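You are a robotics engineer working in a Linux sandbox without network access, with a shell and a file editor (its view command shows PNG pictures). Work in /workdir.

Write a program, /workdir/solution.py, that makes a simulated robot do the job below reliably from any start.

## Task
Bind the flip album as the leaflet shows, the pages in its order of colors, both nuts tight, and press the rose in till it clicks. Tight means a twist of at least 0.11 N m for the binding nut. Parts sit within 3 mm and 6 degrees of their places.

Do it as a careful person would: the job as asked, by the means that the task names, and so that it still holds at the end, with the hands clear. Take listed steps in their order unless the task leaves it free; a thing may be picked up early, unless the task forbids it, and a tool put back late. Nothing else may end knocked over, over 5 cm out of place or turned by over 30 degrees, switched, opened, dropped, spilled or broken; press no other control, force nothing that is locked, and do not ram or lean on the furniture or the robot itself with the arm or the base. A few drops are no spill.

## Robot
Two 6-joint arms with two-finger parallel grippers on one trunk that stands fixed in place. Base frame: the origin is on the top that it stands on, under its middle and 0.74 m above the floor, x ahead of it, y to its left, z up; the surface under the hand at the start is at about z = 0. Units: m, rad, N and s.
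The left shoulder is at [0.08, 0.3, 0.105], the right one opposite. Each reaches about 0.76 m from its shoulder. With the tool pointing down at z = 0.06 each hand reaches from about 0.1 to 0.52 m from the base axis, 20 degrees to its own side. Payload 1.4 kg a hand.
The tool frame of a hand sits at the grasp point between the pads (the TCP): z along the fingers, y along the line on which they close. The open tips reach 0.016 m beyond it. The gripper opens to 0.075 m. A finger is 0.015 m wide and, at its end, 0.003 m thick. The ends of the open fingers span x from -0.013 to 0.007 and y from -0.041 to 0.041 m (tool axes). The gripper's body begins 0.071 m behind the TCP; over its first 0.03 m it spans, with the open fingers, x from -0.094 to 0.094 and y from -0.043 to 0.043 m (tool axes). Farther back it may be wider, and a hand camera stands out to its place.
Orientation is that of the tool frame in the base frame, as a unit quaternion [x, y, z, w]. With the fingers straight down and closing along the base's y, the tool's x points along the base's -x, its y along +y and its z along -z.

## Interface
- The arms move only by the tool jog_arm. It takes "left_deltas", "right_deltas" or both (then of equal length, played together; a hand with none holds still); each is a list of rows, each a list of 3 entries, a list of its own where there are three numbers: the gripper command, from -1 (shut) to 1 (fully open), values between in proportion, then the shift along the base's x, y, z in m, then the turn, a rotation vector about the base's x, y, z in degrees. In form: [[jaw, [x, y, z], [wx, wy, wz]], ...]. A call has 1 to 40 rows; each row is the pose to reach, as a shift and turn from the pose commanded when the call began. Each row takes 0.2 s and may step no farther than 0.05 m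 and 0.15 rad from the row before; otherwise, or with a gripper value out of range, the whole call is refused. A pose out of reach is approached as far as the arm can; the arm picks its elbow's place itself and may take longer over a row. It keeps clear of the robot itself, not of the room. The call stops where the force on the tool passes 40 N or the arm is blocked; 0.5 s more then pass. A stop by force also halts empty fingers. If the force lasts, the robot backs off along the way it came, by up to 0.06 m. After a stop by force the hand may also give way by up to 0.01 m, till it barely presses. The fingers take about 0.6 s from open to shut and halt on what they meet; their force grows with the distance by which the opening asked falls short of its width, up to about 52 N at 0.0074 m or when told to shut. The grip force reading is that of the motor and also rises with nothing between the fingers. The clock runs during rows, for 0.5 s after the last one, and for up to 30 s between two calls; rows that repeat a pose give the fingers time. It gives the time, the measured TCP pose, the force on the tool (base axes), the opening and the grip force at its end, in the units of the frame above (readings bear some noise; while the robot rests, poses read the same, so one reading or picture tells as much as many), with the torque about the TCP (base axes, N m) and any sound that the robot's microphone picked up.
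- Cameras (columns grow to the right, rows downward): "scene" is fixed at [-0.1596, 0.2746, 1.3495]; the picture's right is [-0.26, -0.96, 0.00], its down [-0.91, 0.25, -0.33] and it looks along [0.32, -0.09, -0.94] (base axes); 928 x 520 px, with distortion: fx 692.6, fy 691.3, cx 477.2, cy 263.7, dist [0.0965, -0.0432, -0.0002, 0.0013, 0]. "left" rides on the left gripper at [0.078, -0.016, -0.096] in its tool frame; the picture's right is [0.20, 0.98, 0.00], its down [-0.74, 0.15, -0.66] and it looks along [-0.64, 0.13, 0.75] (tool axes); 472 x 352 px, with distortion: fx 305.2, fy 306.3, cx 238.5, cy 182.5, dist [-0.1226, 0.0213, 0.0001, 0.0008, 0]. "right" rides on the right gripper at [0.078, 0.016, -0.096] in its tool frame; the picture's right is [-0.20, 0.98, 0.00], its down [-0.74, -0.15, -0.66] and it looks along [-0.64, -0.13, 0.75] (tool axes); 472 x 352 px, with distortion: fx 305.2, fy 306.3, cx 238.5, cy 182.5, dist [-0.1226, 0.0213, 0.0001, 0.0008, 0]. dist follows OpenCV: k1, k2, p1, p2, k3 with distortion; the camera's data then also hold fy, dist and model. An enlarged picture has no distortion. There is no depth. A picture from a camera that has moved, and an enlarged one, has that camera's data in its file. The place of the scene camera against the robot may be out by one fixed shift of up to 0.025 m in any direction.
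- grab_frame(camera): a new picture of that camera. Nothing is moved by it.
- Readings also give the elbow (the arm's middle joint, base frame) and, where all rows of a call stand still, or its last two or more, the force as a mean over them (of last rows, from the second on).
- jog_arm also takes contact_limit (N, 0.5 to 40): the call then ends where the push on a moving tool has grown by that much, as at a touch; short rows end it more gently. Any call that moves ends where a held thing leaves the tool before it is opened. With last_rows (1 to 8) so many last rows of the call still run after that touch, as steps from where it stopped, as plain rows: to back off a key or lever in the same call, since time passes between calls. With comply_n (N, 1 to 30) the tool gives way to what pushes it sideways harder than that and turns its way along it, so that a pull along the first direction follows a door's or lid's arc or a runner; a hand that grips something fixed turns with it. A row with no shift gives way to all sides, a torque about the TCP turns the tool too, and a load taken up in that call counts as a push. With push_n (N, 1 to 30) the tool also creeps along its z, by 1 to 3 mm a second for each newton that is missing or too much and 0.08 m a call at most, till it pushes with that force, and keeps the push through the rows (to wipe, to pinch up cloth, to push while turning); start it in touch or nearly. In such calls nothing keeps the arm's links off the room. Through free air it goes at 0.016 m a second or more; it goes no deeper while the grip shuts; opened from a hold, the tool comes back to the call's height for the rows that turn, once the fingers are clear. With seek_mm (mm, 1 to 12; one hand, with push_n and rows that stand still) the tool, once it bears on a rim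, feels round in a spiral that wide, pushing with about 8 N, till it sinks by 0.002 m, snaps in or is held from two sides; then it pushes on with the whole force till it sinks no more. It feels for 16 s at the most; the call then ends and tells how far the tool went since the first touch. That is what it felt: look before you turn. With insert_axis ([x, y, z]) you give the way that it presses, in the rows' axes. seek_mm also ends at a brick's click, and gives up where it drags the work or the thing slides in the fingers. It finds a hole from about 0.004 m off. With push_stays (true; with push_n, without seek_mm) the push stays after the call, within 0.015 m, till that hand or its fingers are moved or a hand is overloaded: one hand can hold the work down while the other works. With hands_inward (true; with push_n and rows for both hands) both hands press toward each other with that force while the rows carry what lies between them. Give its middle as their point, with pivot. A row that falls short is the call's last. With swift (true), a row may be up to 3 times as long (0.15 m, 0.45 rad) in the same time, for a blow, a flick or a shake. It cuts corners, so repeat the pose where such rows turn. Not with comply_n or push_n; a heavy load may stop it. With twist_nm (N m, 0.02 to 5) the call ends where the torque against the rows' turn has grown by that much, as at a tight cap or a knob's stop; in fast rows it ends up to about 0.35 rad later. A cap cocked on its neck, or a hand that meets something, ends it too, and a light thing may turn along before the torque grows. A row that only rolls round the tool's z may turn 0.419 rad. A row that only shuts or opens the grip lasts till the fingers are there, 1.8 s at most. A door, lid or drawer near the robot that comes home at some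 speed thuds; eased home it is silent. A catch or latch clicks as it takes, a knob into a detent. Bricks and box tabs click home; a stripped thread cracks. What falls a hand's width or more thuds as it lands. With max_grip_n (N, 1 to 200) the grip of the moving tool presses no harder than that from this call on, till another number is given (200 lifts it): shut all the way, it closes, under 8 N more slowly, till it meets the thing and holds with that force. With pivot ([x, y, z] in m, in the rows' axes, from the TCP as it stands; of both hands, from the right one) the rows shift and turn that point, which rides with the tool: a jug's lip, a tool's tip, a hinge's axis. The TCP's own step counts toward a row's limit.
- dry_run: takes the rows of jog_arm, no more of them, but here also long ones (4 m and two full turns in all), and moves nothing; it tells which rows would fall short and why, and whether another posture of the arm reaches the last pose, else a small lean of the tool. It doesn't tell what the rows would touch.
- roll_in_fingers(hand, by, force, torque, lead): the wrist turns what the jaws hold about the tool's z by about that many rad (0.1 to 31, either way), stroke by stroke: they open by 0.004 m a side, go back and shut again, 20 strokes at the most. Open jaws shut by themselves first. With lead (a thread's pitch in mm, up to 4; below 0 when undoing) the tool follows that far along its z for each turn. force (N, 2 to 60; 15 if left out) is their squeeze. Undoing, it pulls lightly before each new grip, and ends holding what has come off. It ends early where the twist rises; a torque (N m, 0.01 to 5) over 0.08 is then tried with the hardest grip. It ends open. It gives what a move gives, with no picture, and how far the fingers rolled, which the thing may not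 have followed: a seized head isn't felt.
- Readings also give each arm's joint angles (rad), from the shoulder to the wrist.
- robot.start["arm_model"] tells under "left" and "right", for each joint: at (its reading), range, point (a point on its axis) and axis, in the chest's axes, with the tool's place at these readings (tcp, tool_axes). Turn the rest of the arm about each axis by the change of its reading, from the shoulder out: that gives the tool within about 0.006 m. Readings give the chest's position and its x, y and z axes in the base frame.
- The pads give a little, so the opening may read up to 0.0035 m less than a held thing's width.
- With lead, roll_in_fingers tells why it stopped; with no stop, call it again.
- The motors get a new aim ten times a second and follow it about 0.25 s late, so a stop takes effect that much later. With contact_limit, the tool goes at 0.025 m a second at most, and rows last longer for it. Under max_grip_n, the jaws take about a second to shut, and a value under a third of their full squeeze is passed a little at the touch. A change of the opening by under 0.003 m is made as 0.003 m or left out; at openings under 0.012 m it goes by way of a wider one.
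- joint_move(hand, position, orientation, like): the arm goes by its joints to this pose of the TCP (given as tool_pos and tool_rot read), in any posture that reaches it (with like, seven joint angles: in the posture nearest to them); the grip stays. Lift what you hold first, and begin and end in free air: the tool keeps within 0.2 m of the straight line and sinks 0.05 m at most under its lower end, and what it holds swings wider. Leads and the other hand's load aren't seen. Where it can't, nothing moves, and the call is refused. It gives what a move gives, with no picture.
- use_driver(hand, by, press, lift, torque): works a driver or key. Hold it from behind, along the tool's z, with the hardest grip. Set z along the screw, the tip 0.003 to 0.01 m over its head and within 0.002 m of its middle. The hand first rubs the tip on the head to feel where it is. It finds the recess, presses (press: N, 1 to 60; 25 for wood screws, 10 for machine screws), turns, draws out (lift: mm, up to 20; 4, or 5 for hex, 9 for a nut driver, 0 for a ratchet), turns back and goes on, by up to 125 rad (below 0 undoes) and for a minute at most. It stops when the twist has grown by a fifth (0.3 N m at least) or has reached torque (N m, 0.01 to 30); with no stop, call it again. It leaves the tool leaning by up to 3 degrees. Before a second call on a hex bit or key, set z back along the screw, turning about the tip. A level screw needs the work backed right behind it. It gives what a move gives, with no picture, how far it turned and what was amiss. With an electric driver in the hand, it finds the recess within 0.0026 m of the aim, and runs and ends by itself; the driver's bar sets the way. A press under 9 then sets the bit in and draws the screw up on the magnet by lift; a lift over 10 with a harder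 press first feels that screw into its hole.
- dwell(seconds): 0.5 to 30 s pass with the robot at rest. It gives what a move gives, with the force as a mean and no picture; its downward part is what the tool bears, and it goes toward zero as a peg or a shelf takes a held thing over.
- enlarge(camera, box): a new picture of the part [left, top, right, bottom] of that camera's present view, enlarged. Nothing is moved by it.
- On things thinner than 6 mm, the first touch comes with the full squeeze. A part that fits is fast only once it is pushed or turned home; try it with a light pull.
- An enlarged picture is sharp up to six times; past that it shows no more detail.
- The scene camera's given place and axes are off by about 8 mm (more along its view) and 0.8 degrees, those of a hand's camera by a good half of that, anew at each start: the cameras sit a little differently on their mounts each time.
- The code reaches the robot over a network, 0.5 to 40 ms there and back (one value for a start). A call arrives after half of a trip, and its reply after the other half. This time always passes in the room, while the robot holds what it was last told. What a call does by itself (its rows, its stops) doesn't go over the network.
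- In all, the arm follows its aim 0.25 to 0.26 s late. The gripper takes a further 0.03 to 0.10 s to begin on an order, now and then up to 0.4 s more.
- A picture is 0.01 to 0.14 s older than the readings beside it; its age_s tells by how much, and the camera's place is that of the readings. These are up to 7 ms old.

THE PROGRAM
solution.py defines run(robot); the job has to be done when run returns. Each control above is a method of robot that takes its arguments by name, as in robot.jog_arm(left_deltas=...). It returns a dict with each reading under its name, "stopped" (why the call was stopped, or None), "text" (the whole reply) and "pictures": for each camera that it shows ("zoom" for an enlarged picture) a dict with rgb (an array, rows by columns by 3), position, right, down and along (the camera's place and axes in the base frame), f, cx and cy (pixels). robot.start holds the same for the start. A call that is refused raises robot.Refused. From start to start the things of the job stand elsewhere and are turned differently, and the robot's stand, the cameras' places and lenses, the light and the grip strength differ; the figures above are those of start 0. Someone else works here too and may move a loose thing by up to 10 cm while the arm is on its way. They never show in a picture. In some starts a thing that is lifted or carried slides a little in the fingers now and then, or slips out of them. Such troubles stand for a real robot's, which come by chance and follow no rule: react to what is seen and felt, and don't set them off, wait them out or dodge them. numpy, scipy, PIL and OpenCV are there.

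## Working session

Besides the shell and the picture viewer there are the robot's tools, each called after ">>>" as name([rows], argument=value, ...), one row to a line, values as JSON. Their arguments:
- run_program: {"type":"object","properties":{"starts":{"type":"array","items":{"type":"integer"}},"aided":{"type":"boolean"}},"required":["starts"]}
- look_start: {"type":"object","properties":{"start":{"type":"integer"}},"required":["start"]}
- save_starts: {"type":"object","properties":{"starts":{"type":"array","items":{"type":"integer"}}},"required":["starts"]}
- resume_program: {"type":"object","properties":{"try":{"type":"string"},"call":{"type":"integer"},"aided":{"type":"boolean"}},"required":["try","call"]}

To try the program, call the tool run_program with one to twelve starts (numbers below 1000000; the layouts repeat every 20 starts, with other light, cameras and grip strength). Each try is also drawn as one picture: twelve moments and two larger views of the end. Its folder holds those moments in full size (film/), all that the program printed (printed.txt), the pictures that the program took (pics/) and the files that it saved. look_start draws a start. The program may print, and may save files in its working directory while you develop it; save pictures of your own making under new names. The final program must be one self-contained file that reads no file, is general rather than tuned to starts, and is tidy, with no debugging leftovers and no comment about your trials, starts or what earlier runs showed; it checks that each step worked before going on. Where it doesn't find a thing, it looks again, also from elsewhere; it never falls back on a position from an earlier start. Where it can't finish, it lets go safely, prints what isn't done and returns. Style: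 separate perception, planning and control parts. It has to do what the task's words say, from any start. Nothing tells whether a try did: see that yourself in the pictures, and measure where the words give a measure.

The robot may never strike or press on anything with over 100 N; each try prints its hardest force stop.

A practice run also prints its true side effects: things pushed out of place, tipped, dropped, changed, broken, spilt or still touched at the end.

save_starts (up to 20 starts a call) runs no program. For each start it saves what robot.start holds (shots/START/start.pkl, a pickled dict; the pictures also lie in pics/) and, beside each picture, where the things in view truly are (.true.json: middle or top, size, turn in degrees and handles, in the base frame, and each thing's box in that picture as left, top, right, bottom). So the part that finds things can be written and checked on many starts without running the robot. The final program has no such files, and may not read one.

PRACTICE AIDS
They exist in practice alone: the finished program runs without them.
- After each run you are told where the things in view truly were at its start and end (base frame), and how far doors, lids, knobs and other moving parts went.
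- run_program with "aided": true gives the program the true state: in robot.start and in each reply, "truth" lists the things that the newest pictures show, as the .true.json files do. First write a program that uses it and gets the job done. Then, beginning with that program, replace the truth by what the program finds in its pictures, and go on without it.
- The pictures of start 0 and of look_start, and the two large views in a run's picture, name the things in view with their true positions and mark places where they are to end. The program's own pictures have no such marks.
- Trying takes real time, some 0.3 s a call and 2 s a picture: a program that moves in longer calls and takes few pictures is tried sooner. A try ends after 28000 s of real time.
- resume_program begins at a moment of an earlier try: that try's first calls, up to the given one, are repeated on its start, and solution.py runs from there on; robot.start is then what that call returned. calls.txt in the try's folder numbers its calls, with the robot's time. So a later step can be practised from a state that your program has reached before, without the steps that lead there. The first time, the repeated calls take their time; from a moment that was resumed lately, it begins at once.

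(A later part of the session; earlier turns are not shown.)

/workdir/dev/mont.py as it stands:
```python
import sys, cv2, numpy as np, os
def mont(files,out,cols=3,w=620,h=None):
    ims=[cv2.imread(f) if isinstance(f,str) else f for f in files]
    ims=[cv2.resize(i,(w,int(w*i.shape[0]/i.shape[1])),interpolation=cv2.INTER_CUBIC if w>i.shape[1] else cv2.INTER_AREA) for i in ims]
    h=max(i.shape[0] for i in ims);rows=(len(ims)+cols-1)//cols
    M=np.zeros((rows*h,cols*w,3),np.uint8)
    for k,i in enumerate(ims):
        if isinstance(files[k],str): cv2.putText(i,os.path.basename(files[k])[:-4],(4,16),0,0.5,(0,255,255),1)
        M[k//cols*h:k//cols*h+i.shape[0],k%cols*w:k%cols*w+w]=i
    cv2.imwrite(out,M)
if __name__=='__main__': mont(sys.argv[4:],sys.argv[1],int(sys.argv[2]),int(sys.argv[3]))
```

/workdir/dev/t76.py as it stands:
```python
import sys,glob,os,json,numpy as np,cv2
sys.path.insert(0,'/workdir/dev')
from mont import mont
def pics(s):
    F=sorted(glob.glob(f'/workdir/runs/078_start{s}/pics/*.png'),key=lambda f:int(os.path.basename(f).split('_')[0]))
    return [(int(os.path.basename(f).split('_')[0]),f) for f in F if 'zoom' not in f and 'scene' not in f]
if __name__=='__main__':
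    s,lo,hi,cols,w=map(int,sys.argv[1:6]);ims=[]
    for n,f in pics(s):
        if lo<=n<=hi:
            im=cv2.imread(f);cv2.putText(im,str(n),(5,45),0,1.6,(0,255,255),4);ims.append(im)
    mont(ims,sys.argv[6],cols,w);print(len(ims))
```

View /workdir/v/a.png

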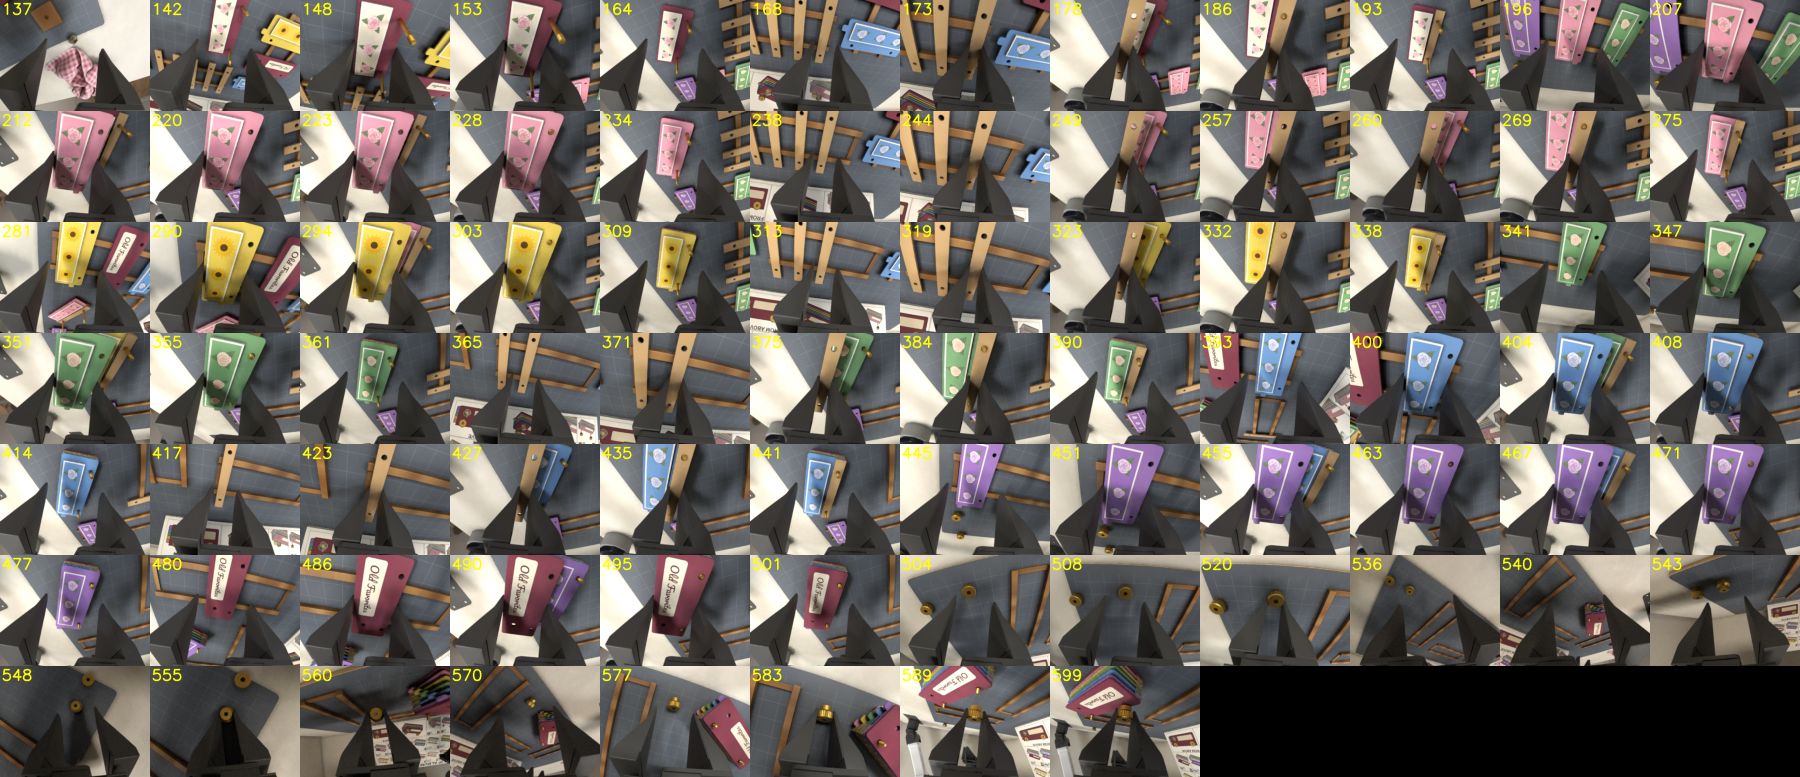

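```bash
cd /workdir; for s in 404 405 406 407 408 409 410 411 412 414 415; do python3 dev/t76.py $s 118 2000 15 124 v/s$s.png; done;  python3 dev/t76.py 413 500 2000 15 124 v/s413.png
```

```text
127
112
118
121
112
134
107
123
126
128
119
73
```

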